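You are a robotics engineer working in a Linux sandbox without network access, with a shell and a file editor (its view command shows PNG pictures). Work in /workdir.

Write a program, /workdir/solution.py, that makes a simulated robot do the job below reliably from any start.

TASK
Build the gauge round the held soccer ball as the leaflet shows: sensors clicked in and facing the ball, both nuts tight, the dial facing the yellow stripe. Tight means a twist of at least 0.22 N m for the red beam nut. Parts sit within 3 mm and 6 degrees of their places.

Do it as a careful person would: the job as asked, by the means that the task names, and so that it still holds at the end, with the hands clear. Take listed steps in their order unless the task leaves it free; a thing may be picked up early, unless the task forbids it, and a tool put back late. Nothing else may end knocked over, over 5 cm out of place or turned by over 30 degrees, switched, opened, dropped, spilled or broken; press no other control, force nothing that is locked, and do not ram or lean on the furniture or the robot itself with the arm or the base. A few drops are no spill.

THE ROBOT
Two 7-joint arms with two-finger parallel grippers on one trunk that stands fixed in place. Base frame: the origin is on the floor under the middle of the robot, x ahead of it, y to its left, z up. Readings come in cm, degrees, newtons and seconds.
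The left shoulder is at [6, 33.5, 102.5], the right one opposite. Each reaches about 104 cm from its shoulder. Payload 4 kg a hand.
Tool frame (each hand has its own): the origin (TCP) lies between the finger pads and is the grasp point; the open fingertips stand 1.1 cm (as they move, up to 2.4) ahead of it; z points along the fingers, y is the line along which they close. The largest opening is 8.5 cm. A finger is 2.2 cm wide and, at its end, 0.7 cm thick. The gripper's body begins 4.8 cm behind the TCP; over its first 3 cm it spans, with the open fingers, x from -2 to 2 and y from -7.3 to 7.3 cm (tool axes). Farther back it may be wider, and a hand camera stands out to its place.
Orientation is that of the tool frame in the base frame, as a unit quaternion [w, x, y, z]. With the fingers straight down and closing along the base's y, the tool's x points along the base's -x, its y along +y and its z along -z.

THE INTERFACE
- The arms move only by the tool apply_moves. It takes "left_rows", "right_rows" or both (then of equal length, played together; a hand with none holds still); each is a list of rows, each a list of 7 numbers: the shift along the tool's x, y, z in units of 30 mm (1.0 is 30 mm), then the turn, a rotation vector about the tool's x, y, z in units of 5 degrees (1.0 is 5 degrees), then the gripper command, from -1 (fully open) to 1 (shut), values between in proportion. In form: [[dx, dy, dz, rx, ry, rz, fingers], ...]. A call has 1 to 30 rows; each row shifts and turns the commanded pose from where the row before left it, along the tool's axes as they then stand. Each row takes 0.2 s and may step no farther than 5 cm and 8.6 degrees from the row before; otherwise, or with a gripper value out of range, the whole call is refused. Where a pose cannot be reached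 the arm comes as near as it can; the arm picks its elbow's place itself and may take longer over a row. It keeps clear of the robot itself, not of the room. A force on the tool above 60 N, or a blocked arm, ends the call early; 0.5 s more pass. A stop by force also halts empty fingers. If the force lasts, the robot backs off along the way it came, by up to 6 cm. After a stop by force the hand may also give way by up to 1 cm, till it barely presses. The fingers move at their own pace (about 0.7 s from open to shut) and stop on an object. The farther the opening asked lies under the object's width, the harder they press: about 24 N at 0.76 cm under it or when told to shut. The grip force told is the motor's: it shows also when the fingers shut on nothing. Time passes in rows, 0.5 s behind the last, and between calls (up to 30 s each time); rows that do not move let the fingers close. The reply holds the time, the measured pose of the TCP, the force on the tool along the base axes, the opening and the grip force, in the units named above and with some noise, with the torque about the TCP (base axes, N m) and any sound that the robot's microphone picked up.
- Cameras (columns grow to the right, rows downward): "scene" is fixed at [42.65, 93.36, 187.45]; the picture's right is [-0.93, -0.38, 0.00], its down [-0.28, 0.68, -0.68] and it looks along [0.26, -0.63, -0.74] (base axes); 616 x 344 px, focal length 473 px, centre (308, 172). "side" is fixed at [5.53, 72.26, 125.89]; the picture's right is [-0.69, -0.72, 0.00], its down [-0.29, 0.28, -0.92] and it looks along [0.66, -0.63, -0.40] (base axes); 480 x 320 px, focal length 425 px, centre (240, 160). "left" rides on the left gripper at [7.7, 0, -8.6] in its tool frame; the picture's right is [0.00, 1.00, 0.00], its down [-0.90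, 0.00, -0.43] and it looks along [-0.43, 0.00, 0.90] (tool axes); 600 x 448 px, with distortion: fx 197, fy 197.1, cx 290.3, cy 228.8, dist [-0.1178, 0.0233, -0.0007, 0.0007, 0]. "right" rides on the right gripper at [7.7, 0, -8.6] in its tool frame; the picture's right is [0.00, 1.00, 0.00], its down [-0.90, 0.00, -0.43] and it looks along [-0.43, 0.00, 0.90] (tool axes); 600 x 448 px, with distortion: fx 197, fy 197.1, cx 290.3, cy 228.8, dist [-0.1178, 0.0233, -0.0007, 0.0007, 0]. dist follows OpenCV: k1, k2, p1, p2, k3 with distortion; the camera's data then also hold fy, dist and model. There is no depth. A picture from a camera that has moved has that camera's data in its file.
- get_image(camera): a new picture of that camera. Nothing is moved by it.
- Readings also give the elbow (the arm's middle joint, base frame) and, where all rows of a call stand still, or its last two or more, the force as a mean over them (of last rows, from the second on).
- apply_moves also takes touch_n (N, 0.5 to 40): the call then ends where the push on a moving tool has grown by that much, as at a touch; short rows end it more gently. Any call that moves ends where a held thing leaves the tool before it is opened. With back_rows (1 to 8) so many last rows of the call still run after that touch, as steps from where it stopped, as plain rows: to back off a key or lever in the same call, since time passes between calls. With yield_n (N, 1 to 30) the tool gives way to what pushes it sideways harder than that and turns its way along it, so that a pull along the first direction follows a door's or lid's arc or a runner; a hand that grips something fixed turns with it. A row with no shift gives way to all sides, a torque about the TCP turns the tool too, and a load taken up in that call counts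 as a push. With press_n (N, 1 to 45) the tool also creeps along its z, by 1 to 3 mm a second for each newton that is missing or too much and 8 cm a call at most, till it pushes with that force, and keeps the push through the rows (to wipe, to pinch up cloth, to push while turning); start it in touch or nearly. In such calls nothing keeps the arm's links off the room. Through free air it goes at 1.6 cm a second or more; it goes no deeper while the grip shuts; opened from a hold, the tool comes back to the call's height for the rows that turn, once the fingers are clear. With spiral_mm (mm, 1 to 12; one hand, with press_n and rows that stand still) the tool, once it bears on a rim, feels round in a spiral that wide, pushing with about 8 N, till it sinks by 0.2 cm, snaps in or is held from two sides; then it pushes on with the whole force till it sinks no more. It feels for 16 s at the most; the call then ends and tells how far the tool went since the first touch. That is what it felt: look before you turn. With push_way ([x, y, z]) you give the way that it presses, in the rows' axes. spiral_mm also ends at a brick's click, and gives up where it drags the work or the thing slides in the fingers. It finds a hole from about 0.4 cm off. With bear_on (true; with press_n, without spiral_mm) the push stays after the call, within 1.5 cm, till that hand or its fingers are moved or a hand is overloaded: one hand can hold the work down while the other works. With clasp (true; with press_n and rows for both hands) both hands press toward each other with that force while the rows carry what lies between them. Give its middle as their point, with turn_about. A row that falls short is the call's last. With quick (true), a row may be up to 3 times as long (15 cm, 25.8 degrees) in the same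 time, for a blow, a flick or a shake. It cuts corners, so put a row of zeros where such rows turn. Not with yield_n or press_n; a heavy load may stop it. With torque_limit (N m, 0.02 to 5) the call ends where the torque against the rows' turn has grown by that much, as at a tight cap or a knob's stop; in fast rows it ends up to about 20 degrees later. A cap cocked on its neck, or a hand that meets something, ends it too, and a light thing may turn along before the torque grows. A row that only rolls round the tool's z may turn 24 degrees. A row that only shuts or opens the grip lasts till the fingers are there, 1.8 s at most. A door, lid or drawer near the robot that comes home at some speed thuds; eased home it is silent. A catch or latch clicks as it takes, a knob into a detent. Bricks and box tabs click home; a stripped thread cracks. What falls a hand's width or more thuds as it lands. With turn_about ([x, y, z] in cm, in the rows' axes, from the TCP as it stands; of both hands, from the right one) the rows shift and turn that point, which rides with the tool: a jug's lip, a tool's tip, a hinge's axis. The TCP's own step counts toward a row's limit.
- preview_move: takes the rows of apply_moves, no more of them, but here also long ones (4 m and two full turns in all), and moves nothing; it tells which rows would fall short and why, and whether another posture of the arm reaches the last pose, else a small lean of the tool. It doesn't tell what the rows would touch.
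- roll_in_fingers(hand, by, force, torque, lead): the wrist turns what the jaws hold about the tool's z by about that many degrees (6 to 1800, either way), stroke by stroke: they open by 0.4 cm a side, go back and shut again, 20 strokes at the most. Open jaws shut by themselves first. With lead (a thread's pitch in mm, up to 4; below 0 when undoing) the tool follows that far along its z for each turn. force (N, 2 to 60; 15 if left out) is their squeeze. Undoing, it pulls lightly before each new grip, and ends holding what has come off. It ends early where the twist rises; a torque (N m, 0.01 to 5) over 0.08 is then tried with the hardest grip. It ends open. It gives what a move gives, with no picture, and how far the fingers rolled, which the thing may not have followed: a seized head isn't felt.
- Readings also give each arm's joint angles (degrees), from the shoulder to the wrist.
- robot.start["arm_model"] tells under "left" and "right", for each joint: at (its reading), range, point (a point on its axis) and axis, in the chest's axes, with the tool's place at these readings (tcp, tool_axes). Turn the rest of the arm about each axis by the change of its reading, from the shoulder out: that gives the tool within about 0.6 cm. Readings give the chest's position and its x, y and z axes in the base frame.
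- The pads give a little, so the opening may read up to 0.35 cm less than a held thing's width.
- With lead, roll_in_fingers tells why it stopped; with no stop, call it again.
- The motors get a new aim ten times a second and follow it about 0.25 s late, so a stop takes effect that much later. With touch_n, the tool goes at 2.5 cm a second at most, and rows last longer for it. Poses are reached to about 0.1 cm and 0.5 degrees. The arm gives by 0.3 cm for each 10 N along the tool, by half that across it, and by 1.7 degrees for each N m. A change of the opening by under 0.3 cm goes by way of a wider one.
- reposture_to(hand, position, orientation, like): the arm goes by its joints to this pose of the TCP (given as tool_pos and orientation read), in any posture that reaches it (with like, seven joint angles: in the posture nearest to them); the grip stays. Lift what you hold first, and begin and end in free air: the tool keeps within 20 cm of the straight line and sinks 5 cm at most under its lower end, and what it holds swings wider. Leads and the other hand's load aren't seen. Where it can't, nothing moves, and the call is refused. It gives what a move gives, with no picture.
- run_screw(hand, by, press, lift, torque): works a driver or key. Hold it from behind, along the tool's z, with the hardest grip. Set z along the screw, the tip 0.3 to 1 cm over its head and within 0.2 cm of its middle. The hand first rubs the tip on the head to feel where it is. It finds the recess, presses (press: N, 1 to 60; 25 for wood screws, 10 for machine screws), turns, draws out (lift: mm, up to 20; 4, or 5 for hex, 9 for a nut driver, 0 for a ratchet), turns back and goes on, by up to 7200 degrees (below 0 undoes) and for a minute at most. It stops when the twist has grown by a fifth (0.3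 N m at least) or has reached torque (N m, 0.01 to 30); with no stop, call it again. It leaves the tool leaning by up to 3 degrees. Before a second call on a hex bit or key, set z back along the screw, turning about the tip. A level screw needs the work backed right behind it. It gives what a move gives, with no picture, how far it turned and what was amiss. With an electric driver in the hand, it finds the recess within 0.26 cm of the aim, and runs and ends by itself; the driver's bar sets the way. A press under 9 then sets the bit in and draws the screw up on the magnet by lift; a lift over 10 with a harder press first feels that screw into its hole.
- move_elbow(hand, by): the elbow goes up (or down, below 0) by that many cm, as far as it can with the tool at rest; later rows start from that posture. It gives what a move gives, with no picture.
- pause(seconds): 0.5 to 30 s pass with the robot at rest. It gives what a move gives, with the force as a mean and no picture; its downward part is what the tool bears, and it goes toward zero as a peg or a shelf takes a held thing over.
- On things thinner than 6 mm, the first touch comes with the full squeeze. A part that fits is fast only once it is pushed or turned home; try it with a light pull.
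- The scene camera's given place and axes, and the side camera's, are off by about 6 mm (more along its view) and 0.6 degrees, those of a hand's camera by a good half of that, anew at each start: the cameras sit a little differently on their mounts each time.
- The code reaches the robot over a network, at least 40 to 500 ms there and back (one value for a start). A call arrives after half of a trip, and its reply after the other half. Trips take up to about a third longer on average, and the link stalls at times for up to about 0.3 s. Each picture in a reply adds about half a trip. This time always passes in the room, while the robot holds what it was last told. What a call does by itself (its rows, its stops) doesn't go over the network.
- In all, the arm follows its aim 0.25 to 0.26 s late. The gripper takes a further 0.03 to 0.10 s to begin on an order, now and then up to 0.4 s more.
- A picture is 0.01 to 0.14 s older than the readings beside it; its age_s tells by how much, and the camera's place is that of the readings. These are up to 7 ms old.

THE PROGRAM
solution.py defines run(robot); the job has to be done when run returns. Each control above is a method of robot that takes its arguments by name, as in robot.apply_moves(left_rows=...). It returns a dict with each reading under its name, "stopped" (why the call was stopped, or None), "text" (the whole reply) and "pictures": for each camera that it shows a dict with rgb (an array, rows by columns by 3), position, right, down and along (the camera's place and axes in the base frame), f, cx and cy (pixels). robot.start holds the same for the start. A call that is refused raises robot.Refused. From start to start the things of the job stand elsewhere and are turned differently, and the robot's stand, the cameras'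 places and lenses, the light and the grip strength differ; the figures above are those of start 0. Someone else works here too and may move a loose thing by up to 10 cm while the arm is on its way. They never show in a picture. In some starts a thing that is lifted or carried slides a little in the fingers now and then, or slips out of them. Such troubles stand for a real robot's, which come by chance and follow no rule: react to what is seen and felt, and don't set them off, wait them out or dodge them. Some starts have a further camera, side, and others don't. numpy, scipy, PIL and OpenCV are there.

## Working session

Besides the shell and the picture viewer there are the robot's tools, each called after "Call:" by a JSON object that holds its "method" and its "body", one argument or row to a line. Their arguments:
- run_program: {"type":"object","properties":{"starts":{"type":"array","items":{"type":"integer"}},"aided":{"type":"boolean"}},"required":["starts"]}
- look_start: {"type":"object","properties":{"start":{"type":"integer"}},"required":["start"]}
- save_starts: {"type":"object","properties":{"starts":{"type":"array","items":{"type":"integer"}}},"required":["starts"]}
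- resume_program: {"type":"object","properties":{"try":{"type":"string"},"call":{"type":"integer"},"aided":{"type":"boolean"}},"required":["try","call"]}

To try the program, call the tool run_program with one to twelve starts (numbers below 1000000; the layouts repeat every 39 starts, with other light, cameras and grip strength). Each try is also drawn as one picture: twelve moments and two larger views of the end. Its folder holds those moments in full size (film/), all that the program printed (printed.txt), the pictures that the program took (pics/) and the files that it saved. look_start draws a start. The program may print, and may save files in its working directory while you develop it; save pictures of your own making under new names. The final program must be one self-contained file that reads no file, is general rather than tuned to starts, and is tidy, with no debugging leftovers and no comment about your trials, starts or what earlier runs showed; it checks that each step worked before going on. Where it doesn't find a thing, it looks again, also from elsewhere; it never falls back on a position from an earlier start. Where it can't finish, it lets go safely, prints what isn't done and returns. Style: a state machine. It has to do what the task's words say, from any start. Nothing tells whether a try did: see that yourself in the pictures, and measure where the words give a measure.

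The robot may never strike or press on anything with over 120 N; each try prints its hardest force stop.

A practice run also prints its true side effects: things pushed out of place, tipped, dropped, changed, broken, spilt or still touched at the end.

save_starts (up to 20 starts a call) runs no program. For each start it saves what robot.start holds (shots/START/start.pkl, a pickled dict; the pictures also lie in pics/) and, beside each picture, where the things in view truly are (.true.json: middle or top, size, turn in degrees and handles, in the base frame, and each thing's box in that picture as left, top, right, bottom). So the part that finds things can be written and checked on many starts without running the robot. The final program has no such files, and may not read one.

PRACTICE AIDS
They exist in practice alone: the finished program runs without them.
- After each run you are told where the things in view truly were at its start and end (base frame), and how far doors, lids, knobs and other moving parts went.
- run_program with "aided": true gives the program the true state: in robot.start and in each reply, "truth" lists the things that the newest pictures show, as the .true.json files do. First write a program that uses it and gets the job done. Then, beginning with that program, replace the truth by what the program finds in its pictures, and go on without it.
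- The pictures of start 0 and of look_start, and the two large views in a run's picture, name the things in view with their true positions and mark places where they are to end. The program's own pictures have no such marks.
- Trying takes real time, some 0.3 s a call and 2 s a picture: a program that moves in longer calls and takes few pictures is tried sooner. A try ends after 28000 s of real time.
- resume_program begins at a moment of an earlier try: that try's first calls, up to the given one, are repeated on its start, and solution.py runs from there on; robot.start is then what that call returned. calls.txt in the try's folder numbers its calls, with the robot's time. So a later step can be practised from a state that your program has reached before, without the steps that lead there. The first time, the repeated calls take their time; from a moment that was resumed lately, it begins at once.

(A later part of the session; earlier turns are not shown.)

View /workdir/v/a.png

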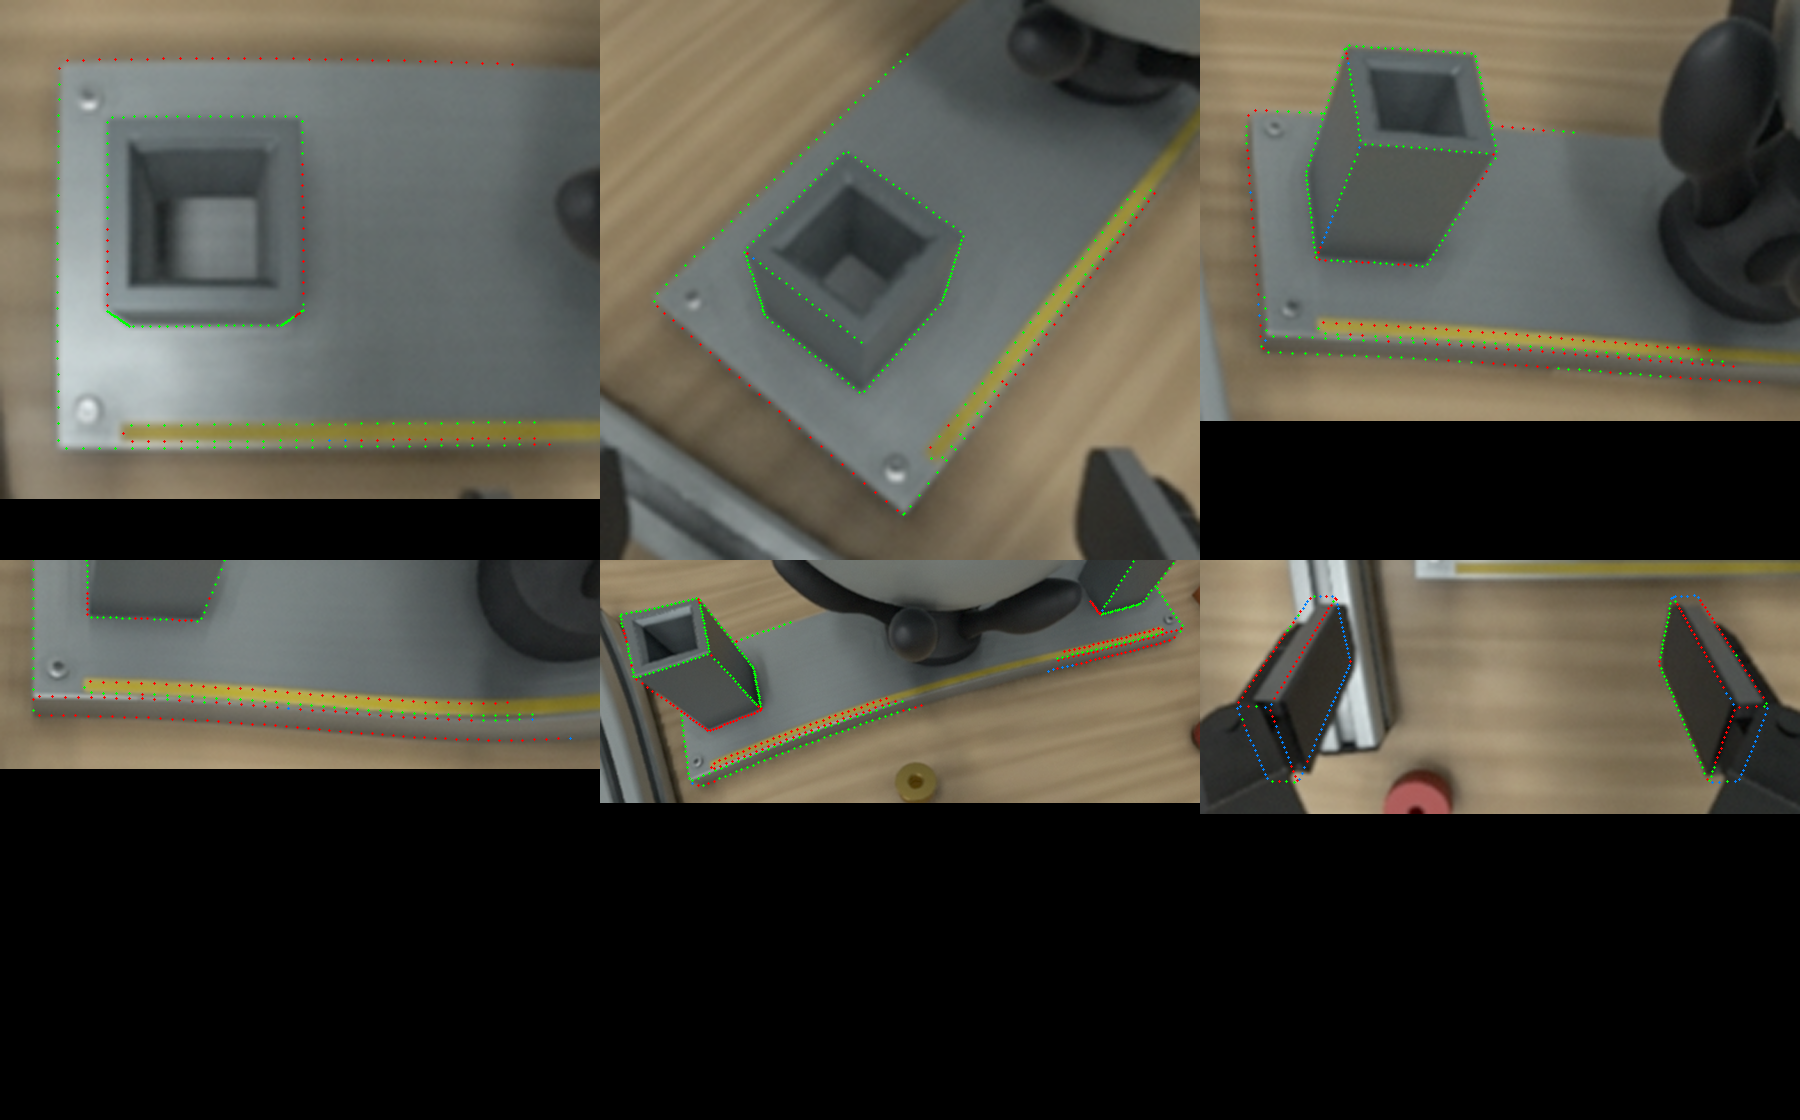

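```bash
cd /workdir && ls -la . src runs && wc -l src/* *.py && cat src/a_geometry.py
```

```text
.:
total 92
drwxr-xr-x  9 agent agent  4096 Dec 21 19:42 .
drwxr-xr-x 22 root  root   4096 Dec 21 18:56 ..
drwxr-xr-x  2 agent agent  4096 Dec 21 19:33 __pycache__
-rw-r--r--  1 agent agent 22912 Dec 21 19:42 _all.py
-rw-r--r--  1 agent agent  1174 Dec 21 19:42 dev.py
-rw-r--r--  1 agent agent  5250 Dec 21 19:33 exlib.py
drwxr-xr-x  2 agent agent  4096 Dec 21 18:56 pics
drwxr-xr-x 11 agent agent  4096 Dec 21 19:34 runs
drwxr-xr-x 41 agent agent  4096 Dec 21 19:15 shots
-rw-r--r--  1 agent agent  1049 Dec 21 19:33 solution.py
drwxr-xr-x  2 agent agent  4096 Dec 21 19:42 src
drwxr-xr-x  3 agent agent  4096 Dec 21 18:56 start0
-rw-r--r--  1 agent agent   761 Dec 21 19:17 t1.py
-rw-r--r--  1 agent agent  1059 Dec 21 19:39 t2.py
-rw-r--r--  1 agent agent   896 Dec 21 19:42 t3.py
-rw-r--r--  1 agent agent  2809 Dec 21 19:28 tools.py
drwxr-xr-x  2 agent agent  4096 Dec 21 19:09 v

runs:
total 44
drwxr-xr-x 11 agent agent 4096 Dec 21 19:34 .
drwxr-xr-x  9 agent agent 4096 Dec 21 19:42 ..
drwxr-xr-x  3 agent agent 4096 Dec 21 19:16 003_start4
drwxr-xr-x  4 agent agent 4096 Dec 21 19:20 004_start0
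drwxr-xr-x  4 agent agent 4096 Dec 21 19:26 005_start0
drwxr-xr-x  4 agent agent 4096 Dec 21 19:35 006_start0
drwxr-xr-x  4 agent agent 4096 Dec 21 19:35 006_start1
drwxr-xr-x  4 agent agent 4096 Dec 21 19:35 006_start2
drwxr-xr-x  4 agent agent 4096 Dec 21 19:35 006_start3
drwxr-xr-x  4 agent agent 4096 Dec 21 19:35 006_start4
drwxr-xr-x  4 agent agent 4096 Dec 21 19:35 006_start5

src:
total 36
drwxr-xr-x 2 agent agent 4096 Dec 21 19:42 .
drwxr-xr-x 9 agent agent 4096 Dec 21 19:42 ..
-rw-r--r-- 1 agent agent 7520 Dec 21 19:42 a_geometry.py
-rw-r--r-- 1 agent agent 5951 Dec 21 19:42 b_parts.py
-rw-r--r-- 1 agent agent 9441 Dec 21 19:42 c_vision.py
  196 src/a_geometry.py
  139 src/b_parts.py
  197 src/c_vision.py
  532 _all.py
   20 dev.py
   91 exlib.py
   22 solution.py
    9 t1.py
   17 t2.py
   15 t3.py
   55 tools.py
 1293 total
"""Builds the ball gauge round the held soccer ball, in the order of the leaflet.

Lengths are in cm, forces in N and angles in degrees unless a name says otherwise.
A pose is a 4 x 4 matrix that takes a part's or a tool's own axes to the base frame.
"""
import itertools
import math

import cv2
import numpy as np
from scipy.spatial.transform import Rotation

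cv2.setNumThreads(1)

# --------------------------------------------------------------------------- poses

UP = np.array([0.0, 0.0, 1.0])


def shift(x=0.0, y=0.0, z=0.0):
    pose = np.eye(4)
    pose[:3, 3] = x, y, z
    return pose


def turn(x=0.0, y=0.0, z=0.0):
    """The pose that turns about the rotation vector (x, y, z)."""
    pose = np.eye(4)
    pose[:3, :3] = cv2.Rodrigues(np.radians([x, y, z]))[0]
    return pose


def nudge(six):
    """The pose for three shifts and a rotation vector."""
    pose = turn(*six[3:])
    pose[:3, 3] = six[:3]
    return pose


def inverse(pose):
    back = np.eye(4)
    back[:3, :3] = pose[:3, :3].T
    back[:3, 3] = -pose[:3, :3].T @ pose[:3, 3]
    return back


def carry(pose, points):
    return points @ pose[:3, :3].T + pose[:3, 3]


def rotation_vector(pose):
    return np.degrees(Rotation.from_matrix(pose[:3, :3]).as_rotvec())


def apart(a, b):
    """The distance and the angle between two poses."""
    step = inverse(a) @ b
    return np.linalg.norm(step[:3, 3]), np.linalg.norm(rotation_vector(step))


def between(a, b, share):
    pose = a @ turn(*rotation_vector(inverse(a) @ b) * share)
    pose[:3, 3] = a[:3, 3] + (b[:3, 3] - a[:3, 3]) * share
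    return pose


def raised(pose, height):
    return shift(z=height) @ pose


def lean(pose):
    """How far a pose's z axis is from upright."""
    return math.degrees(math.acos(np.clip(pose[2, 2], -1, 1)))


def aim(yaw, pitch, camera_up=True):
    """Tool axes: fingers down, swung up by pitch toward the heading yaw, closing level."""
    return turn(z=yaw) @ turn(y=-pitch) @ turn(x=180) @ turn(z=0 if camera_up else 180)


def unit(v):
    return v / np.maximum(np.linalg.norm(v, axis=-1, keepdims=True), 1e-9)


# --------------------------------------------------------------------------- shapes

def rectangle(x0, x1, y0, y1):
    return np.array([[x0, y0], [x1, y0], [x1, y1], [x0, y1]], float)


def square(half, x=0.0, y=0.0):
    return rectangle(x - half, x + half, y - half, y + half)


def circle(radius, x=0.0, y=0.0, sides=28):
    angle = np.arange(sides) * 2 * math.pi / sides
    radius = radius * 1.5 / (0.5 + math.cos(math.pi / sides))
    return np.c_[x + radius * np.cos(angle), y + radius * np.sin(angle)]


class Shape:
    """A body made of prisms: edge samples for the cameras and boxes for keeping clear."""

    OUTLINE, CREASE, ROUND = 0, 1, 2

    def __init__(self, spacing=0.3):
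        self.spacing = spacing
        self.points = self.tangents = self.normals_a = self.normals_b = np.zeros((0, 3))
        self.kinds = np.zeros(0, int)
        self.boxes = []

    def edge(self, start, end, normal_a, normal_b, kind, frame):
        start, end = np.asarray(start, float), np.asarray(end, float)
        count = max(1, round(np.linalg.norm(end - start) / self.spacing))
        points = start + np.outer((np.arange(count) + 0.5) / count, end - start)
        self.points = np.r_[self.points, carry(frame, points)]
        for name, way in (("tangents", unit(end - start)), ("normals_a", normal_a), ("normals_b", normal_b)):
            setattr(self, name, np.r_[getattr(self, name), np.tile(frame[:3, :3] @ way, (count, 1))])
        self.kinds = np.r_[self.kinds, np.full(count, kind)]

    def prism(self, corners, bottom, top, frame=np.eye(4)):
        following = np.roll(corners, -1, axis=0)
        along = unit(following - corners)
        normals = np.c_[along[:, 1], -along[:, 0], np.zeros(len(corners))]
        upright = self.ROUND if len(corners) > 8 else self.CREASE
        for i, (a, b) in enumerate(zip(corners, following)):
            self.edge([*a, top], [*b, top], normals[i], UP, self.CREASE, frame)
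            self.edge([*a, bottom], [*b, bottom], normals[i], -UP, self.CREASE, frame)
            self.edge([*a, bottom], [*a, top], normals[i], normals[i - 1], upright, frame)
        return self.bulk(corners, bottom, top, frame)

    def bulk(self, corners, bottom, top, frame=np.eye(4)):
        """A box or cylinder that hides and blocks, with no edges to look for."""
        low, high = np.r_[corners.min(0), bottom], np.r_[corners.max(0), top]
        self.boxes.append((frame @ shift(*(low + high) / 2), (high - low) / 2, len(corners) > 8))
        return self

    def outline(self, corners, height, facing=1, frame=np.eye(4)):
        """A hole's rim or a mark on a flat face."""
        for a, b in zip(corners, np.roll(corners, -1, axis=0)):
            self.edge([*a, height], [*b, height], facing * UP, facing * UP, self.OUTLINE, frame)
        return self


class Solids:
    """Boxes and cylinders in one frame."""

    def __init__(self, boxes):
        self.middles = np.array([pose[:3, 3] for pose, _, _ in boxes]).reshape(-1, 3)
        self.axes = np.array([pose[:3, :3] for pose, _, _ in boxes]).reshape(-1, 3, 3)
        self.halves = np.array([half for _, half, _ in boxes]).reshape(-1, 3)
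        self.rounds = np.array([is_round for _, _, is_round in boxes], bool)

    def local(self, points):
        return (points[None] - self.middles[:, None]) @ self.axes

    def distances(self, points):
        """For each solid and point, how far the point lies outside it."""
        out = np.abs(self.local(points))
        rim = np.hypot(out[self.rounds, :, 0], out[self.rounds, :, 1])
        out[self.rounds, :, 0], out[self.rounds, :, 1] = rim, 0
        out -= self.halves[:, None]
        inside = np.minimum(np.maximum(np.maximum(out[..., 0], out[..., 1]), out[..., 2]), 0)
        np.maximum(out, 0, out=out)
        return np.sqrt(np.einsum("ijk,ijk->ij", out, out)) + inside

    def hide(self, points, eye, grow):
        """Which points have one of the solids between them and the eye."""
        start = self.local(points)
        way = self.local(eye[None]) - start + 1e-9
        half = np.maximum(self.halves[:, None] + grow, 1e-3)
        one, other = (-half - start) / way, (half - start) / way
        enter, leave = np.minimum(one, other).max(-1), np.maximum(one, other).min(-1)
        if self.rounds.any():
            p, d, radius = start[self.rounds, :, :2], way[self.rounds, :, :2], half[self.rounds, :, 0]
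            a, b = (d * d).sum(-1), (p * d).sum(-1)
            root = np.sqrt(np.maximum(b * b - a * ((p * p).sum(-1) - radius ** 2), 0))
            enter[self.rounds] = np.maximum(enter[self.rounds], (-b - root) / a)
            leave[self.rounds] = np.minimum(leave[self.rounds], (-b + root) / a)
        return (np.maximum(enter, 0) < np.minimum(leave, 1)).any(0)


def placed(pose, boxes):
    return [(pose @ frame, half, is_round) for frame, half, is_round in boxes]


def bar(start, end, thickness, width):
    """A box between two points of the tool's y-z plane, width wide along the tool's x."""
    (y0, z0), (y1, z1) = start, end
    frame = shift(0, (y0 + y1) / 2, (z0 + z1) / 2) @ turn(x=math.degrees(math.atan2(y0 - y1, z1 - z0)))
    return frame, np.array([width, thickness, math.hypot(y1 - y0, z1 - z0)]) / 2, False


def box(x0, x1, y0, y1, z0, z1, is_round=False):
    low, high = np.array([x0, y0, z0], float), np.array([x1, y1, z1], float)
    return shift(*(low + high) / 2), (high - low) / 2, is_round
```

```bash
cd /workdir && cat src/b_parts.py src/c_vision.py
```

```text
# --------------------------------------------------------------------------- the gripper

WIDEST = 8.54
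PAD_LENGTH = 3.75


def fingertip(opening):
    """How far the fingertips stand ahead of the TCP."""
    return -3.3 + math.sqrt(5.75 ** 2 - (opening / 2 - 0.57) ** 2)


def finger_joints(opening):
    """In the tool's y-z plane: the pad's hinge, the knuckle and the end of the driving link."""
    hinge = np.array([opening / 2 + 0.75, fingertip(opening) - 4.45])
    swing = math.radians(40) - math.asin((opening / 2 - 0.57) / 5.75)
    crank = np.array([3.06 + 3.4 * math.cos(swing - 0.2), -8.35 + 3.4 * math.sin(swing - 0.2)])
    return hinge, hinge + [1.8, -0.65], crank


def gripper_boxes(opening):
    """What of its own gripper a hand camera can have in its way, in tool axes."""
    half, tip = opening / 2, fingertip(opening)
    hinge, knuckle, crank = finger_joints(opening)
    finger = [box(-1.1, 1.1, half, half + 0.7, tip - PAD_LENGTH, tip),
              box(-0.7, 0.7, half + 0.7, half + 1.4, tip - PAD_LENGTH, tip - 0.7),
              box(-1.45, 1.45, half + 0.1, half + 3.1, tip - 5.4, tip - 3.8),
              bar((1.32, -7.75), hinge, 1.4, 3.9), bar(crank, knuckle, 1.4, 3.5)]
    return finger + placed(turn(z=180), finger) + [box(-1.9, 1.9, -3.2, 3.2, -10, -5.1)]


def pad_shape(opening):
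    shape, half, tip = Shape(0.15), opening / 2, fingertip(opening)
    for side in (0, 180):
        frame = turn(z=side)
        shape.prism(rectangle(-1.1, 1.1, half, half + 0.66), tip - PAD_LENGTH, tip, frame)
    return shape


def gripper_balls(opening):
    """The gripper, its camera and the wrist as balls (x, y, z, radius) in tool axes."""
    half, tip = opening / 2, fingertip(opening)
    hinge, knuckle, crank = finger_joints(opening)
    balls = [(x, half + 0.35, tip - s, 0.35) for x in (-0.8, 0, 0.8) for s in (0.3, 1.2, 2.2, 3.3)]
    balls += [(x, half + 0.9, tip - s, 0.45) for x in (-0.25, 0.25) for s in (1.1, 2.0, 3.0)]
    balls += [(x, *at, 0.62) for x in (-0.85, 0, 0.85) for at in (hinge, (hinge + knuckle) / 2, knuckle)]
    for share in (0.25, 0.5, 0.75, 1.0):
        balls += [(x, *(knuckle + (crank - knuckle) * share), 0.7) for x in (-1.2, 0, 1.2)]
    for share in (0.25, 0.5, 0.75):
        balls += [(x, *(hinge + (np.array([1.32, -7.75]) - hinge) * share), 0.65) for x in (-1.35, 1.35)]
    balls += [(x, -y, z, r) for x, y, z, r in balls]
    balls += [(0, y, z, 2.0) for y, z in ((-1.2, -7.0), (1.2, -7.0), (-2.4, -8.8), (2.4, -8.8))]
    balls += [(x, y, -11.6, 1.6) for x, y in circle(2.3, sides=8)]
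    balls += [(0, 0, -z, 4.0) for z in (14, 16.5, 19, 22)] + [(0, 0, -z, 4.7) for z in (25, 28)]
    balls += [(-4.7, y, z, 1.4) for y in (-0.8, 0.8) for z in (-9.3, -11.4)]
    balls += [(8.2, 0, -10.1, 2.1), (6.2, 0, -11.2, 0.9), (4.6, 0, -12.0, 0.9)]
    balls += [(x, y, -15.5, 1.7) for x in (5.0, 7.2) for y in (-4.3, -2.1, 0, 2.1, 4.3)]
    return np.array(balls)


# --------------------------------------------------------------------------- the gauge's parts
# Each part's own z points up when it is built in; its origin is where it bears on its seat.

POST_REACH = 17.5       # from the ball's middle to either post
PLATE_THICKNESS = 1.0
SOCKET_HEIGHT = 5.0
POST_LENGTH = 28.0
STUD_LENGTH = 2.6
SPACER_HEIGHT = 6.0
CARRIER_HEIGHT = 2.6
SENSOR_REACH = 4.3      # from a post's axis to its sensor's peg
SENSOR_HEIGHT = 3.0
PEG_LENGTH = 1.2
BEAM_THICKNESS = 1.6
NUT_HEIGHT = 1.8
FLANGE_HEIGHT = 0.8
BUSH_SHANK = 1.6
DIAL_STEM = 8.0         # from the dial's middle down to the plunger's tip
BALL_RADIUS = 11.0
BALL_HEIGHT = 15.1      # its middle over the plate


def base_shape():
    """Origin on the plate's top under the ball, y along it, the stripe on the side of -x."""
    shape = Shape(0.5).prism(rectangle(-6, 6, -22, 22), -PLATE_THICKNESS, 0)
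    shape.outline(rectangle(-5.8, -5.3, -20, 20), 0)
    shape.spacing = 0.25
    for y in (-POST_REACH, POST_REACH):
        shape.prism(square(2.3, 0, y), 0, SOCKET_HEIGHT)
    shape.bulk(circle(4.5), 0, 3)
    return shape.bulk(circle(10), 3, 8)


def post_shape():
    shape = Shape(0.4).prism(square(1.5), 0, POST_LENGTH)
    return shape.prism(circle(0.4, sides=12), POST_LENGTH, POST_LENGTH + STUD_LENGTH)


def spacer_shape():
    shape = Shape().prism(square(2.0), 0, SPACER_HEIGHT)
    return shape.outline(square(1.56), SPACER_HEIGHT).outline(square(1.56), 0, -1)


def carrier_shape():
    shape = Shape().prism(square(2.2), 0, CARRIER_HEIGHT).prism(rectangle(2.1, 5.8, -1.4, 1.4), 0, CARRIER_HEIGHT)
    shape.outline(square(1.6), CARRIER_HEIGHT).outline(square(1.6), 0, -1)
    return shape.outline(rectangle(SENSOR_REACH - 0.7, SENSOR_REACH + 0.7, -0.5, 0.5), CARRIER_HEIGHT)


def sensor_shape():
    """The window and the arrow's point are on the side of +x."""
    shape = Shape(0.15).prism(rectangle(-1.2, 1.2, -0.9, 0.9), 0, SENSOR_HEIGHT)
    shape.outline(np.array([[-0.4, -0.7], [1.1, 0], [-0.4, 0.7]]), SENSOR_HEIGHT)
    return shape.bulk(rectangle(-0.6, 0.6, -0.4, 0.4), -PEG_LENGTH, 0)


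def beam_shape():
    shape = Shape(0.4).prism(rectangle(-19.5, 19.5, -1.5, 1.5), 0, BEAM_THICKNESS)
    for x, radius in ((-POST_REACH, 0.62), (0, 0.92), (POST_REACH, 0.62)):
        shape.outline(circle(radius, x), BEAM_THICKNESS)
    return shape


def nut_shape():
    shape = Shape().prism(circle(1.68), 0, NUT_HEIGHT)
    return shape.outline(circle(0.43, sides=12), NUT_HEIGHT).outline(circle(0.43, sides=12), 0, -1)


def bush_shape():
    shape = Shape().prism(circle(1.3), 0, FLANGE_HEIGHT).prism(circle(0.8), -BUSH_SHANK, 0)
    return shape.outline(circle(0.5, sides=12), FLANGE_HEIGHT)


def dial_shape():
    """Origin in the middle of the case, the face toward -x."""
    shape = Shape().prism(circle(2.8, sides=48), -1.0, 1.0, turn(y=-90))
    shape.prism(circle(0.4, sides=12), -6.0, -2.8).bulk(circle(0.3, sides=12), -DIAL_STEM, -6.0)
    return shape.prism(circle(0.35, sides=12), 2.8, 3.7)


# --------------------------------------------------------------------------- pictures

def camera_pose(picture):
    pose = np.eye(4)
    axes = np.array([picture["right"], picture["down"], picture["along"]], float).T
    pose[:3, :3] = Rotation.from_matrix(axes).as_matrix()
    pose[:3, 3] = picture["position"]
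    return pose


def read_pixels(image, pixels):
    """The image's values at pixel places of any array shape (rows, columns, 2)."""
    pixels = pixels.astype(np.float32)
    return cv2.remap(image, pixels[..., 0], pixels[..., 1], cv2.INTER_LINEAR, borderMode=cv2.BORDER_REPLICATE)


def ramp(value, low, high):
    return np.clip((value - low) / (high - low), 0, 1)


class View:
    """A hand camera's picture, with the tool's pose and opening when it was taken."""

    def __init__(self, picture, lens, opening):
        self.lens, self.opening = lens, opening
        self.tool = camera_pose(picture) @ inverse(lens.given)
        self.rgb = np.asarray(picture["rgb"], np.float32)
        self.smooth = cv2.GaussianBlur(self.rgb, (0, 0), 0.6)
        self.gripper = Solids(gripper_boxes(opening))
        self.maps = {}

    @property
    def camera(self):
        return self.tool @ self.lens.mount

    def project(self, points):
        """Pixels of points in the base frame, and which of them fall in the picture."""
        return self.lens.project(carry(inverse(self.camera), points))

    def in_plain_sight(self, points, blockers=None, ball=None):
        """Which points are in the picture and behind neither gripper, blockers nor ball."""
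        eye = self.camera[:3, 3]
        seen = self.project(points)[1]
        seen &= ~self.gripper.hide(carry(inverse(self.tool), points), self.lens.mount[:3, 3], 0.12)
        if blockers is not None:
            seen &= ~blockers.hide(points, eye, 0.0)
        if ball is not None:
            way = eye - points
            share = np.clip(((ball - points) * way).sum(1) / (way * way).sum(1), 0, 1)
            seen &= np.linalg.norm(points + way * share[:, None] - ball, axis=1) > BALL_RADIUS + 0.2
        return seen

    def tints(self):
        """Per pixel: log brightness, redness and yellowness."""
        logs = np.log(cv2.GaussianBlur(self.rgb, (0, 0), 0.9) + 6)
        return np.dstack([logs.mean(2), logs[..., 0] - logs[..., 1], logs[..., 1] - logs[..., 2]])

    def likeness(self, colour):
        """Per pixel, from 0 to 1, how well it matches a colour, judged against the bench's wood."""
        if colour not in self.maps:
            light, red, yellow = np.moveaxis(self.tints() - self.lens.wood, 2, 0)
            self.maps[colour] = COLOURS[colour](light, red, yellow).astype(np.float32)
        return self.maps[colour]


COLOURS = {
    "blue": lambda light, red, yellow: ramp(-red - yellow, 0.75, 1.15),
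    "orange": lambda light, red, yellow: ramp(red, 0.15, 0.33) * ramp(yellow - 0.3 * red, -0.2, -0.02),
    "red": lambda light, red, yellow: ramp(red, 0.12, 0.3) * ramp(0.3 * red - yellow, 0.15, 0.35),
    "yellow": lambda light, red, yellow: ramp(yellow - red, 0.12, 0.32) * ramp(-red, -0.3, -0.15),
    "grey": lambda light, red, yellow: ramp(-red - yellow, 0.2, 0.45) * ramp(red + yellow, -1.2, -0.9),
    "black": lambda light, red, yellow: ramp(-light, 0.5, 1.0),
    "black and white": lambda light, red, yellow: np.maximum(ramp(-light, 0.5, 1.0), ramp(-red - yellow, 0.25, 0.45)),
}


class Lens:
    """A hand camera: its optics, its place on the gripper and the colour that it gives wood."""

    def __init__(self, picture, tool):
        self.given = inverse(tool) @ camera_pose(picture)
        self.mount = self.given
        self.focal = np.array([picture["f"], picture.get("fy", picture["f"])], float)
        self.centre = np.array([picture["cx"], picture["cy"]], float)
        self.distortion = np.array(picture.get("dist", np.zeros(5)), float)
        self.size = np.array(np.shape(picture["rgb"])[1::-1])
        self.wood = None

    def project(self, points):
        k1, k2, p1, p2, k3 = self.distortion
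        depth = np.maximum(points[..., 2], 0.1)
        x, y = points[..., 0] / depth, points[..., 1] / depth
        r2 = np.minimum(x * x + y * y, 9)
        gain = 1 + r2 * (k1 + r2 * (k2 + r2 * k3))
        pixels = np.stack([x * gain + 2 * p1 * x * y + p2 * (r2 + 2 * x * x),
                           y * gain + 2 * p2 * x * y + p1 * (r2 + 2 * y * y)], -1) * self.focal + self.centre
        u, v = pixels[..., 0], pixels[..., 1]
        return pixels, (depth > 1) & (u > 5) & (v > 5) & (u < self.size[0] - 6) & (v < self.size[1] - 6)


# --------------------------------------------------------------------------- fitting edges

def visible_edges(shape, eye):
    """Which edge samples show from the eye, given in the shape's own axes."""
    toward = unit(eye - shape.points)
    a, b = (shape.normals_a * toward).sum(1), (shape.normals_b * toward).sum(1)
    silhouette = a * b < 0
    crease = (shape.kinds != Shape.ROUND) & (np.minimum(a, b) > 0.2)
    shown = np.flatnonzero(silhouette | crease)
    own = Solids(shape.boxes)
    touching = (own.distances(shape.points[shown]) < 0.03).sum(0)
    return shown[~own.hide(shape.points[shown], eye, -0.04) & ((touching < 2) | silhouette[shown])]


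def nearest_edges(image, pixels, normals, reach):
    """Along each normal, the offset to the most telling edge within reach, and its contrast."""
    offsets = np.arange(-reach - 1.5, reach + 1.6, 0.5)
    line = pixels[:, None] + offsets[None, :, None] * normals[:, None]
    side = (normals[:, ::-1] * [-1.2, 1.2])[:, None]
    profile = sum(read_pixels(image, line + k * side) for k in (-1, 0, 1)) / 3
    slope = np.linalg.norm(profile[:, 4:] - profile[:, :-4], axis=2)
    left, middle, right = slope[:, :-2], slope[:, 1:-1], slope[:, 2:]
    places = offsets[3:-3]
    merit = np.sqrt(middle) * ((middle >= left) & (middle > right)) * np.exp(-0.5 * (places / (0.8 * reach)) ** 2)
    best = merit.argmax(1)
    rows = np.arange(len(best))
    left, middle, right = left[rows, best], middle[rows, best], right[rows, best]
    fine = 0.25 * (left - right) / np.minimum(left - 2 * middle + right, -1e-6)
    return places[best] + np.clip(fine, -0.25, 0.25), middle * (merit[rows, best] > 0)


class Sighting:
    """One shape in one view. place(values) gives the shape's pose, mount(values) the camera's."""

    def __init__(self, view, shape, place, blockers=None, ball=None, mount=None):
        self.view, self.shape, self.place = view, shape, place
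        self.blockers, self.ball = blockers, ball
        self.mount = mount or (lambda values: view.lens.mount)

    def pixels(self, values, points):
        to_camera = inverse(self.view.tool @ self.mount(values)) @ self.place(values)
        return self.view.lens.project(carry(to_camera, points))[0]

    def pick(self, values):
        pose = self.place(values)
        shown = visible_edges(self.shape, carry(inverse(pose), self.view.camera[:3, 3]))
        return shown[self.view.in_plain_sight(carry(pose, self.shape.points[shown]), self.blockers, self.ball)]

    def measure(self, values, reach):
        shown = self.pick(values)
        self.points = self.shape.points[shown]
        self.found = self.normals = np.zeros((0, 2))
        self.weights = np.zeros(0)
        if len(shown):
            pixels = self.pixels(values, self.points)
            along = unit(self.pixels(values, self.points + 0.05 * self.shape.tangents[shown]) - pixels)
            self.normals = along[:, ::-1] * [-1, 1]
            offsets, contrast = nearest_edges(self.view.smooth, pixels, self.normals, reach)
            self.found = pixels + offsets[:, None] * self.normals
            self.weights = ramp(contrast, 4, 22)

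    def misses(self, values):
        return ((self.pixels(values, self.points) - self.found) * self.normals).sum(1)


class Fit:
    """Moves values until the sightings' edges lie on the pictures' edges.

    spread tells how far each value may be from zero. Afterwards, support is the share of edge
    samples that lie on an edge, count their number and doubt each value's standard error.
    """

    def __init__(self, sightings, spread, values=None, reaches=(4, 3, 2, 2)):
        spread = np.asarray(spread, float)
        values = np.zeros(len(spread)) if values is None else np.array(values, float)

        def misses(at):
            return np.concatenate([sighting.misses(at) for sighting in sightings])

        for reach in reaches:
            for sighting in sightings:
                sighting.measure(values, reach)
            contrast = np.concatenate([sighting.weights for sighting in sightings])
            miss = misses(values)
            slopes = np.array([(misses(values + step) - miss) / 0.01 for step in np.eye(len(values)) * 0.01]).T
            step = np.zeros(len(values))
            for scale in (0.5, 0.35, 0.25, 0.25):
                weights = contrast / (1 + ((miss + slopes @ step) / (scale * reach)) ** 2) ** 2
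                normal = slopes.T @ (slopes * weights[:, None]) + np.diag(spread ** -2)
                step = -np.linalg.solve(normal, slopes.T @ (weights * miss) + values / spread ** 2)
            values = values + step
        good = (np.abs(miss + slopes @ step) < 1.0) & (contrast > 0.15)
        self.values, self.count = values, int(good.sum())
        self.support = self.count / max(len(good), 1)
        self.doubt = np.sqrt(np.diag(np.linalg.inv(normal)))
```

```bash
cd /workdir && cat exlib.py tools.py dev.py t3.py
```

```text
import numpy as np, pickle, math
from scipy.spatial.transform import Rotation as Rot
def quat2R(q): return Rot.from_quat([q[1],q[2],q[3],q[0]]).as_matrix()
def R2quat(R):
    x,y,z,w=Rot.from_matrix(R).as_quat(); return [float(w),float(x),float(y),float(z)]
def rz(a): return Rot.from_euler('z',a,degrees=True).as_matrix()
def ry(a): return Rot.from_euler('y',a,degrees=True).as_matrix()
def rx(a): return Rot.from_euler('x',a,degrees=True).as_matrix()
DOWN=np.diag([1.,-1,-1])
def ori(yaw,pitch,roll=0): return rz(yaw)@ry(-pitch)@DOWN@rz(roll)
CAMP=np.array([7.7,0,-8.6]); CAMD=np.array([-0.4305,0,0.9026])
class Ex:
    def __init__(s,robot):
        s.r=robot; s.last=robot.start; s.g={'left':-1,'right':-1}; s.log=[]; s.pics={}
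    def pose(s,h): return np.array(s.last[h+'_tool_pos']),quat2R(s.last[h+'_orientation'])
    def call(s,name,**k):
        o=getattr(s.r,name)(**k); s.last={**s.last,**o}; return o
    def rows(s,h,p1,R1,step=4.0,rstep=8,n=None):
        p0,R0=s.pose(h)
        rv=Rot.from_matrix(R0.T@R1).as_rotvec()
        n=n or max(1,math.ceil(np.linalg.norm(p1-p0)/step),math.ceil(np.degrees(np.linalg.norm(rv))/rstep))
        out=[];R=R0
        for i in range(n):
            out.append([*(R.T@(p1-p0)/n/3),*(np.degrees(rv)/n/5),s.g[h]])
            R=R@Rot.from_rotvec(rv/n).as_matrix()
        return [[float(v) for v in r] for r in out]
    def go(s,h,p,R=None,g=None,step=4.0,rstep=8,quiet=False,**k):
        p=np.array(p,float)
        if R is None: R=s.pose(h)[1]
        if g is not None: s.g[h]=g
        rows=s.rows(h,p,R,step,rstep)
        for i in range(0,len(rows),30):
            o=s.call('apply_moves',**{h+'_rows':rows[i:i+30]},**k)
            if o['stopped']: break
        if not quiet: s.rep(h,o,p,R)
        return o
    def rep(s,h,o,p=None,R=None):
        q,Q=s.pose(h)
        e='' if p is None else f"err {(q-p).round(2)} {np.degrees(Rot.from_matrix(Q@R.T).as_rotvec()).round(2)}"
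        print(f"t{o['time']} {h} {q} {e} F{o[h+'_wrist_force']} T{o[h+'_wrist_torque']} w{o[h+'_gripper_width']} gf{o[h+'_grasp_force']} J{o[h+'_joint angles']} {o['stopped'] or ''} {o.get('sound','')}")
    def grip(s,h,g,n=1):
        s.g[h]=g; o=s.call('apply_moves',**{h+'_rows':[[0,0,0,0,0,0,g]]*n}); s.rep(h,o); return o
    def snap(s,cam,name):
        o=s.call('get_image',camera=cam); s.pics[name]=o
        pickle.dump(s.pics,open('pics.pkl','wb')); return o
    def view(s,h,target,dist,yaw,pitch,name,roll=0):
        R=ori(yaw,pitch,roll); p=np.array(target)-R@CAMD*dist-R@CAMP
        s.go(h,p,R); s.snap(h,name)
class Kin:
    def __init__(s,start,h):
        m=start['arm_model'][h]
        s.at=np.radians(m['at']); s.rng=np.radians(m['range']); s.pt=np.array(m['point']); s.ax=np.array(m['axis']); s.ax/=np.linalg.norm(s.ax,axis=1)[:,None]
        s.tcp=np.array(m['tcp']); s.R0=np.array(m['tool_axes']).T
        s.cp=np.array(start['chest position']); s.cR=np.array(start['chest axes']).T
    def fk(s,q):
        R=s.cR.copy(); t=s.cp.copy(); P=[];A=[]
        for i in range(7):
            P.append(R@s.pt[i]+t); A.append(R@s.ax[i])
            Ri=Rot.from_rotvec(s.ax[i]*(q[i]-s.at[i])).as_matrix()
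            t=t+R@(s.pt[i]-Ri@s.pt[i]); R=R@Ri
        return R@s.tcp+t,R@s.R0,np.array(P),np.array(A)
def Rz_(a):
    c,s=np.cos(a),np.sin(a); o=np.zeros(np.shape(a)+(3,3)); o[...,0,0]=c;o[...,1,1]=c;o[...,0,1]=-s;o[...,1,0]=s;o[...,2,2]=1; return o
def Ry_(a):
    c,s=np.cos(a),np.sin(a); o=np.zeros(np.shape(a)+(3,3)); o[...,0,0]=c;o[...,2,2]=c;o[...,0,2]=s;o[...,2,0]=-s;o[...,1,1]=1; return o
class SRS:
    def __init__(s,start,h):
        K=Kin(start,h); p,R,P,A=K.fk(np.zeros(7)); s.K=K
        s.S=P[1].copy(); s.S[1]=P[0][1]; s.L1=P[3][2]-P[1][2]; s.L2=P[5][2]-P[3][2]; s.L3=p[2]-P[5][2]
        s.sg=np.sign(A[:,1]+A[:,2]); s.R0=np.round(R); s.rng=K.rng
    def ik(s,p,R,psi):
        W=p-s.L3*R[:,2]; d=W-s.S; D=np.linalg.norm(d)
        c4=(D*D-s.L1**2-s.L2**2)/(2*s.L1*s.L2)
        if abs(c4)>1: return np.zeros((0,7)),np.zeros(0)
        q4=np.arccos(c4); u=d/D; a=(D*D+s.L1**2-s.L2**2)/(2*D); r=np.sqrt(s.L1**2-a*a)
        up=np.array([0,0,1.])-u[2]*u; up/=np.linalg.norm(up); side=np.cross(up,u)
        n=np.cos(psi)[:,None]*up+np.sin(psi)[:,None]*side
        z1=(a*u+r*n)/s.L1; y1=np.cross(n,u); x1=np.cross(y1,z1); R3=np.stack([x1,y1,z1],-1)
        Rw=np.swapaxes(R3@Ry_(q4),1,2)@R@s.R0.T
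        def zyz(M,b): return np.stack([np.arctan2(b*M[:,1,2],b*M[:,0,2]),b*np.arccos(np.clip(M[:,2,2],-1,1)),np.arctan2(b*M[:,2,1],-b*M[:,2,0])],-1)
        Q=np.concatenate([np.c_[zyz(R3,1),np.full(len(psi),q4),zyz(Rw,b)] for b in (1,-1)])*s.sg
        ok=((Q>s.rng[:,0])&(Q<s.rng[:,1])).all(1)
        return Q[ok],np.r_[psi,psi][ok]
def repost(e,h,p,R,psi0=0,name=None):
    A=SRS(e.r.start,h); Q,psi=A.ik(np.array(p,float),R,np.radians(np.arange(-60,61,5.)))
    q0=np.radians(e.last[h+'_joint angles'])
    c=np.abs(Q-q0).max(1)*0.3+(psi-np.radians(psi0))**2*3+np.maximum(0,np.abs(Q[:,[4,6]])-2.6).sum(1)*3
    q=Q[np.argmin(c)]
    o=e.call('reposture_to',hand=h,position=[float(v) for v in p],orientation=R2quat(R),like=[float(v) for v in np.degrees(q)])
    e.rep(h,o,np.array(p),R); print('   like',np.degrees(q).round(1),'from',np.degrees(q0).round(1))
    return o
import json,glob,pickle,os
import numpy as np
from PIL import Image, ImageDraw
def truth(s):
    T={}
    out=[]
    for f in glob.glob(f'/workdir/shots/{s}/pics/*.true.json'):
        for t in json.load(open(f))['things']:
            k=(t['name'],tuple(t['centre']))
            if k not in T: T[k]=t
    return list(T.values())
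def sheet(files,cols,out,scale=1,labels=None):
    ims=[Image.open(f).convert('RGB') if isinstance(f,str) else (f if isinstance(f,Image.Image) else Image.fromarray(f)) for f in files]
    w=max(i.size[0] for i in ims);h=max(i.size[1] for i in ims)
    w=int(w*scale);h=int(h*scale)
    S=Image.new('RGB',(w*cols,h*((len(ims)+cols-1)//cols)))
    for k,i in enumerate(ims):
        i=i.resize((int(i.size[0]*scale),int(i.size[1]*scale)),Image.LANCZOS)
        if labels: ImageDraw.Draw(i).text((3,3),str(labels[k]),fill=(255,255,0))
        S.paste(i,((k%cols)*w,(k//cols)*h))
    S.save(out)
import cv2
def project(c,X):
    X=np.asarray(X,float)-c['position']
    x=X@c['right'];y=X@c['down'];z=X@c['along']
    x=x/z;y=y/z
    if 'dist' in c:
        k1,k2,p1,p2,k3=c['dist'];r2=x*x+y*y;f=1+r2*(k1+r2*(k2+r2*k3))
        x,y=x*f+2*p1*x*y+p2*(r2+2*x*x),y*f+p1*(r2+2*y*y)+2*p2*x*y
    return np.stack([c['cx']+c['f']*x,c['cy']+c.get('fy',c['f'])*y],-1)
def rectify(c,o,u,v,w,h,res):
    a,b=np.meshgrid(np.arange(int(w*res))/res,np.arange(int(h*res))/res)
    P=np.array(o)+a[...,None]*np.array(u)+b[...,None]*np.array(v)
    m=project(c,P).astype(np.float32)
    return cv2.remap(np.ascontiguousarray(c['rgb']),m[...,0],m[...,1],cv2.INTER_CUBIC)
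def ray(c,u,v):
    if 'dist' in c:
        K=np.array([[c['f'],0,c['cx']],[0,c['fy'],c['cy']],[0,0,1]])
        x,y=cv2.undistortPointsIter(np.array([[[u,v]]],float),K,np.array(c['dist']),None,None,(3,50,1e-9))[0,0]
    else: x,y=(u-c['cx'])/c['f'],(v-c['cy'])/c['f']
    r=c['along']+c['right']*x+c['down']*y; return c['position'],r/np.linalg.norm(r)
def onz(c,u,v,z):
    p,r=ray(c,u,v); return p+r*(z-p[2])/r[2]
def tri(rs):
    A=sum(np.eye(3)-np.outer(r,r) for p,r in rs); b=sum((np.eye(3)-np.outer(r,r))@p for p,r in rs); return np.linalg.solve(A,b)
def pics(run): return {k:list(o['pictures'].values())[0] for k,o in pickle.load(open(f'/workdir/runs/{run}/pics.pkl','rb')).items()}
def topview(c,cx,cy,z,size,px=480,yaw=0):
    res=px/size; a=np.radians(yaw); f=np.array([np.cos(a),np.sin(a),0]); l=np.array([-np.sin(a),np.cos(a),0])
    im=rectify(c,np.array([cx,cy,z])+f*size/2+l*size/2,-l,-f,size,size,res).copy()
    for k in range(-int(size/2),int(size/2)+1):
        q=int(round(px/2+k*res))
        for m in range(-int(size/2),int(size/2)+1):
            cv2.circle(im,(q,int(round(px/2+m*res))),1,(0,255,0) if (k or m) else (255,0,255),-1)
    return im
np.set_printoptions(precision=3,suppress=True,linewidth=200)
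import sys,glob,os
_src=''.join(open(f).read() for f in sorted(glob.glob('/workdir/src/[a-y]_*.py')))
exec(compile(_src,'/workdir/_all.py','exec'),globals())
open('/workdir/_all.py','w').write(_src)
from tools import *
def tool_of(o,h):
    q=o[h+'_orientation']; T=np.eye(4); T[:3,:3]=Rotation.from_quat([*q[1:],q[0]]).as_matrix(); T[:3,3]=o[h+'_tool_pos']; return T
def overlay(sightings,values,scale=3,pad=15,size=None,gam=0.75):
    v=sightings[0].view
    allp=np.concatenate([s.pixels(values,s.points) for s in sightings if len(s.points)])
    lo=np.maximum(allp.min(0)-pad,0).astype(int); hi=np.minimum(allp.max(0)+pad,v.lens.size).astype(int)
    if size: scale=size/max(hi-lo)
    im=cv2.resize((255*(v.rgb[lo[1]:hi[1],lo[0]:hi[0]]/255)**gam).astype(np.uint8),None,fx=scale,fy=scale,interpolation=cv2.INTER_CUBIC)
    for s in sightings:
        if not len(s.points): continue
        m=s.misses(values)
        for p,e,w in zip(s.pixels(values,s.points),m,s.weights):
            q=(p-lo+0.5)*scale-0.5
            cv2.circle(im,(int(round(q[0])),int(round(q[1]))),1,(0,255,0) if abs(e)<0.6 and w>0.15 else ((255,0,0) if w>0.15 else (0,128,255)),-1)
    return im
from dev import *
import time
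st=pickle.load(open('shots/0/start.pkl','rb')); P=pics('005_start0')
L={h:Lens(st['pictures'][h],tool_of(st,h)) for h in ('left','right')}
print(L['left'].given,L['right'].given)
V={k:View(P[k],L['left'],8.54) for k in ['sock0','sock1','foot','nut','bush']}
import itertools
g=L['left'].given
base=base_shape(); ball=np.array([71.8,-9.8,90.1])
S=[Sighting(v,base,lambda x:shift(71.8+x[0],-9.8+x[1],75+x[2])@turn(z=x[3]),ball=ball,mount=lambda x:g@nudge(x[4:10])) for v in V.values()]
t=time.time()
f=Fit(S,[1,1,1,2,.4,.4,.4,.5,.5,.5],reaches=(7,5,4,3,2,2)); print(f.values,f.doubt,f.support,f.count,time.time()-t)
L['left'].mount=g@nudge(f.values[4:])
v=V['sock0']; sp=Sighting(v,pad_shape(8.54),lambda x:v.tool); sp.pick=lambda x:visible_edges(sp.shape,v.lens.mount[:3,3]); sp.measure(f.values,2)
sheet([overlay([s],f.values,size=600) for s in S+[sp]],3,'v/a.png')
```

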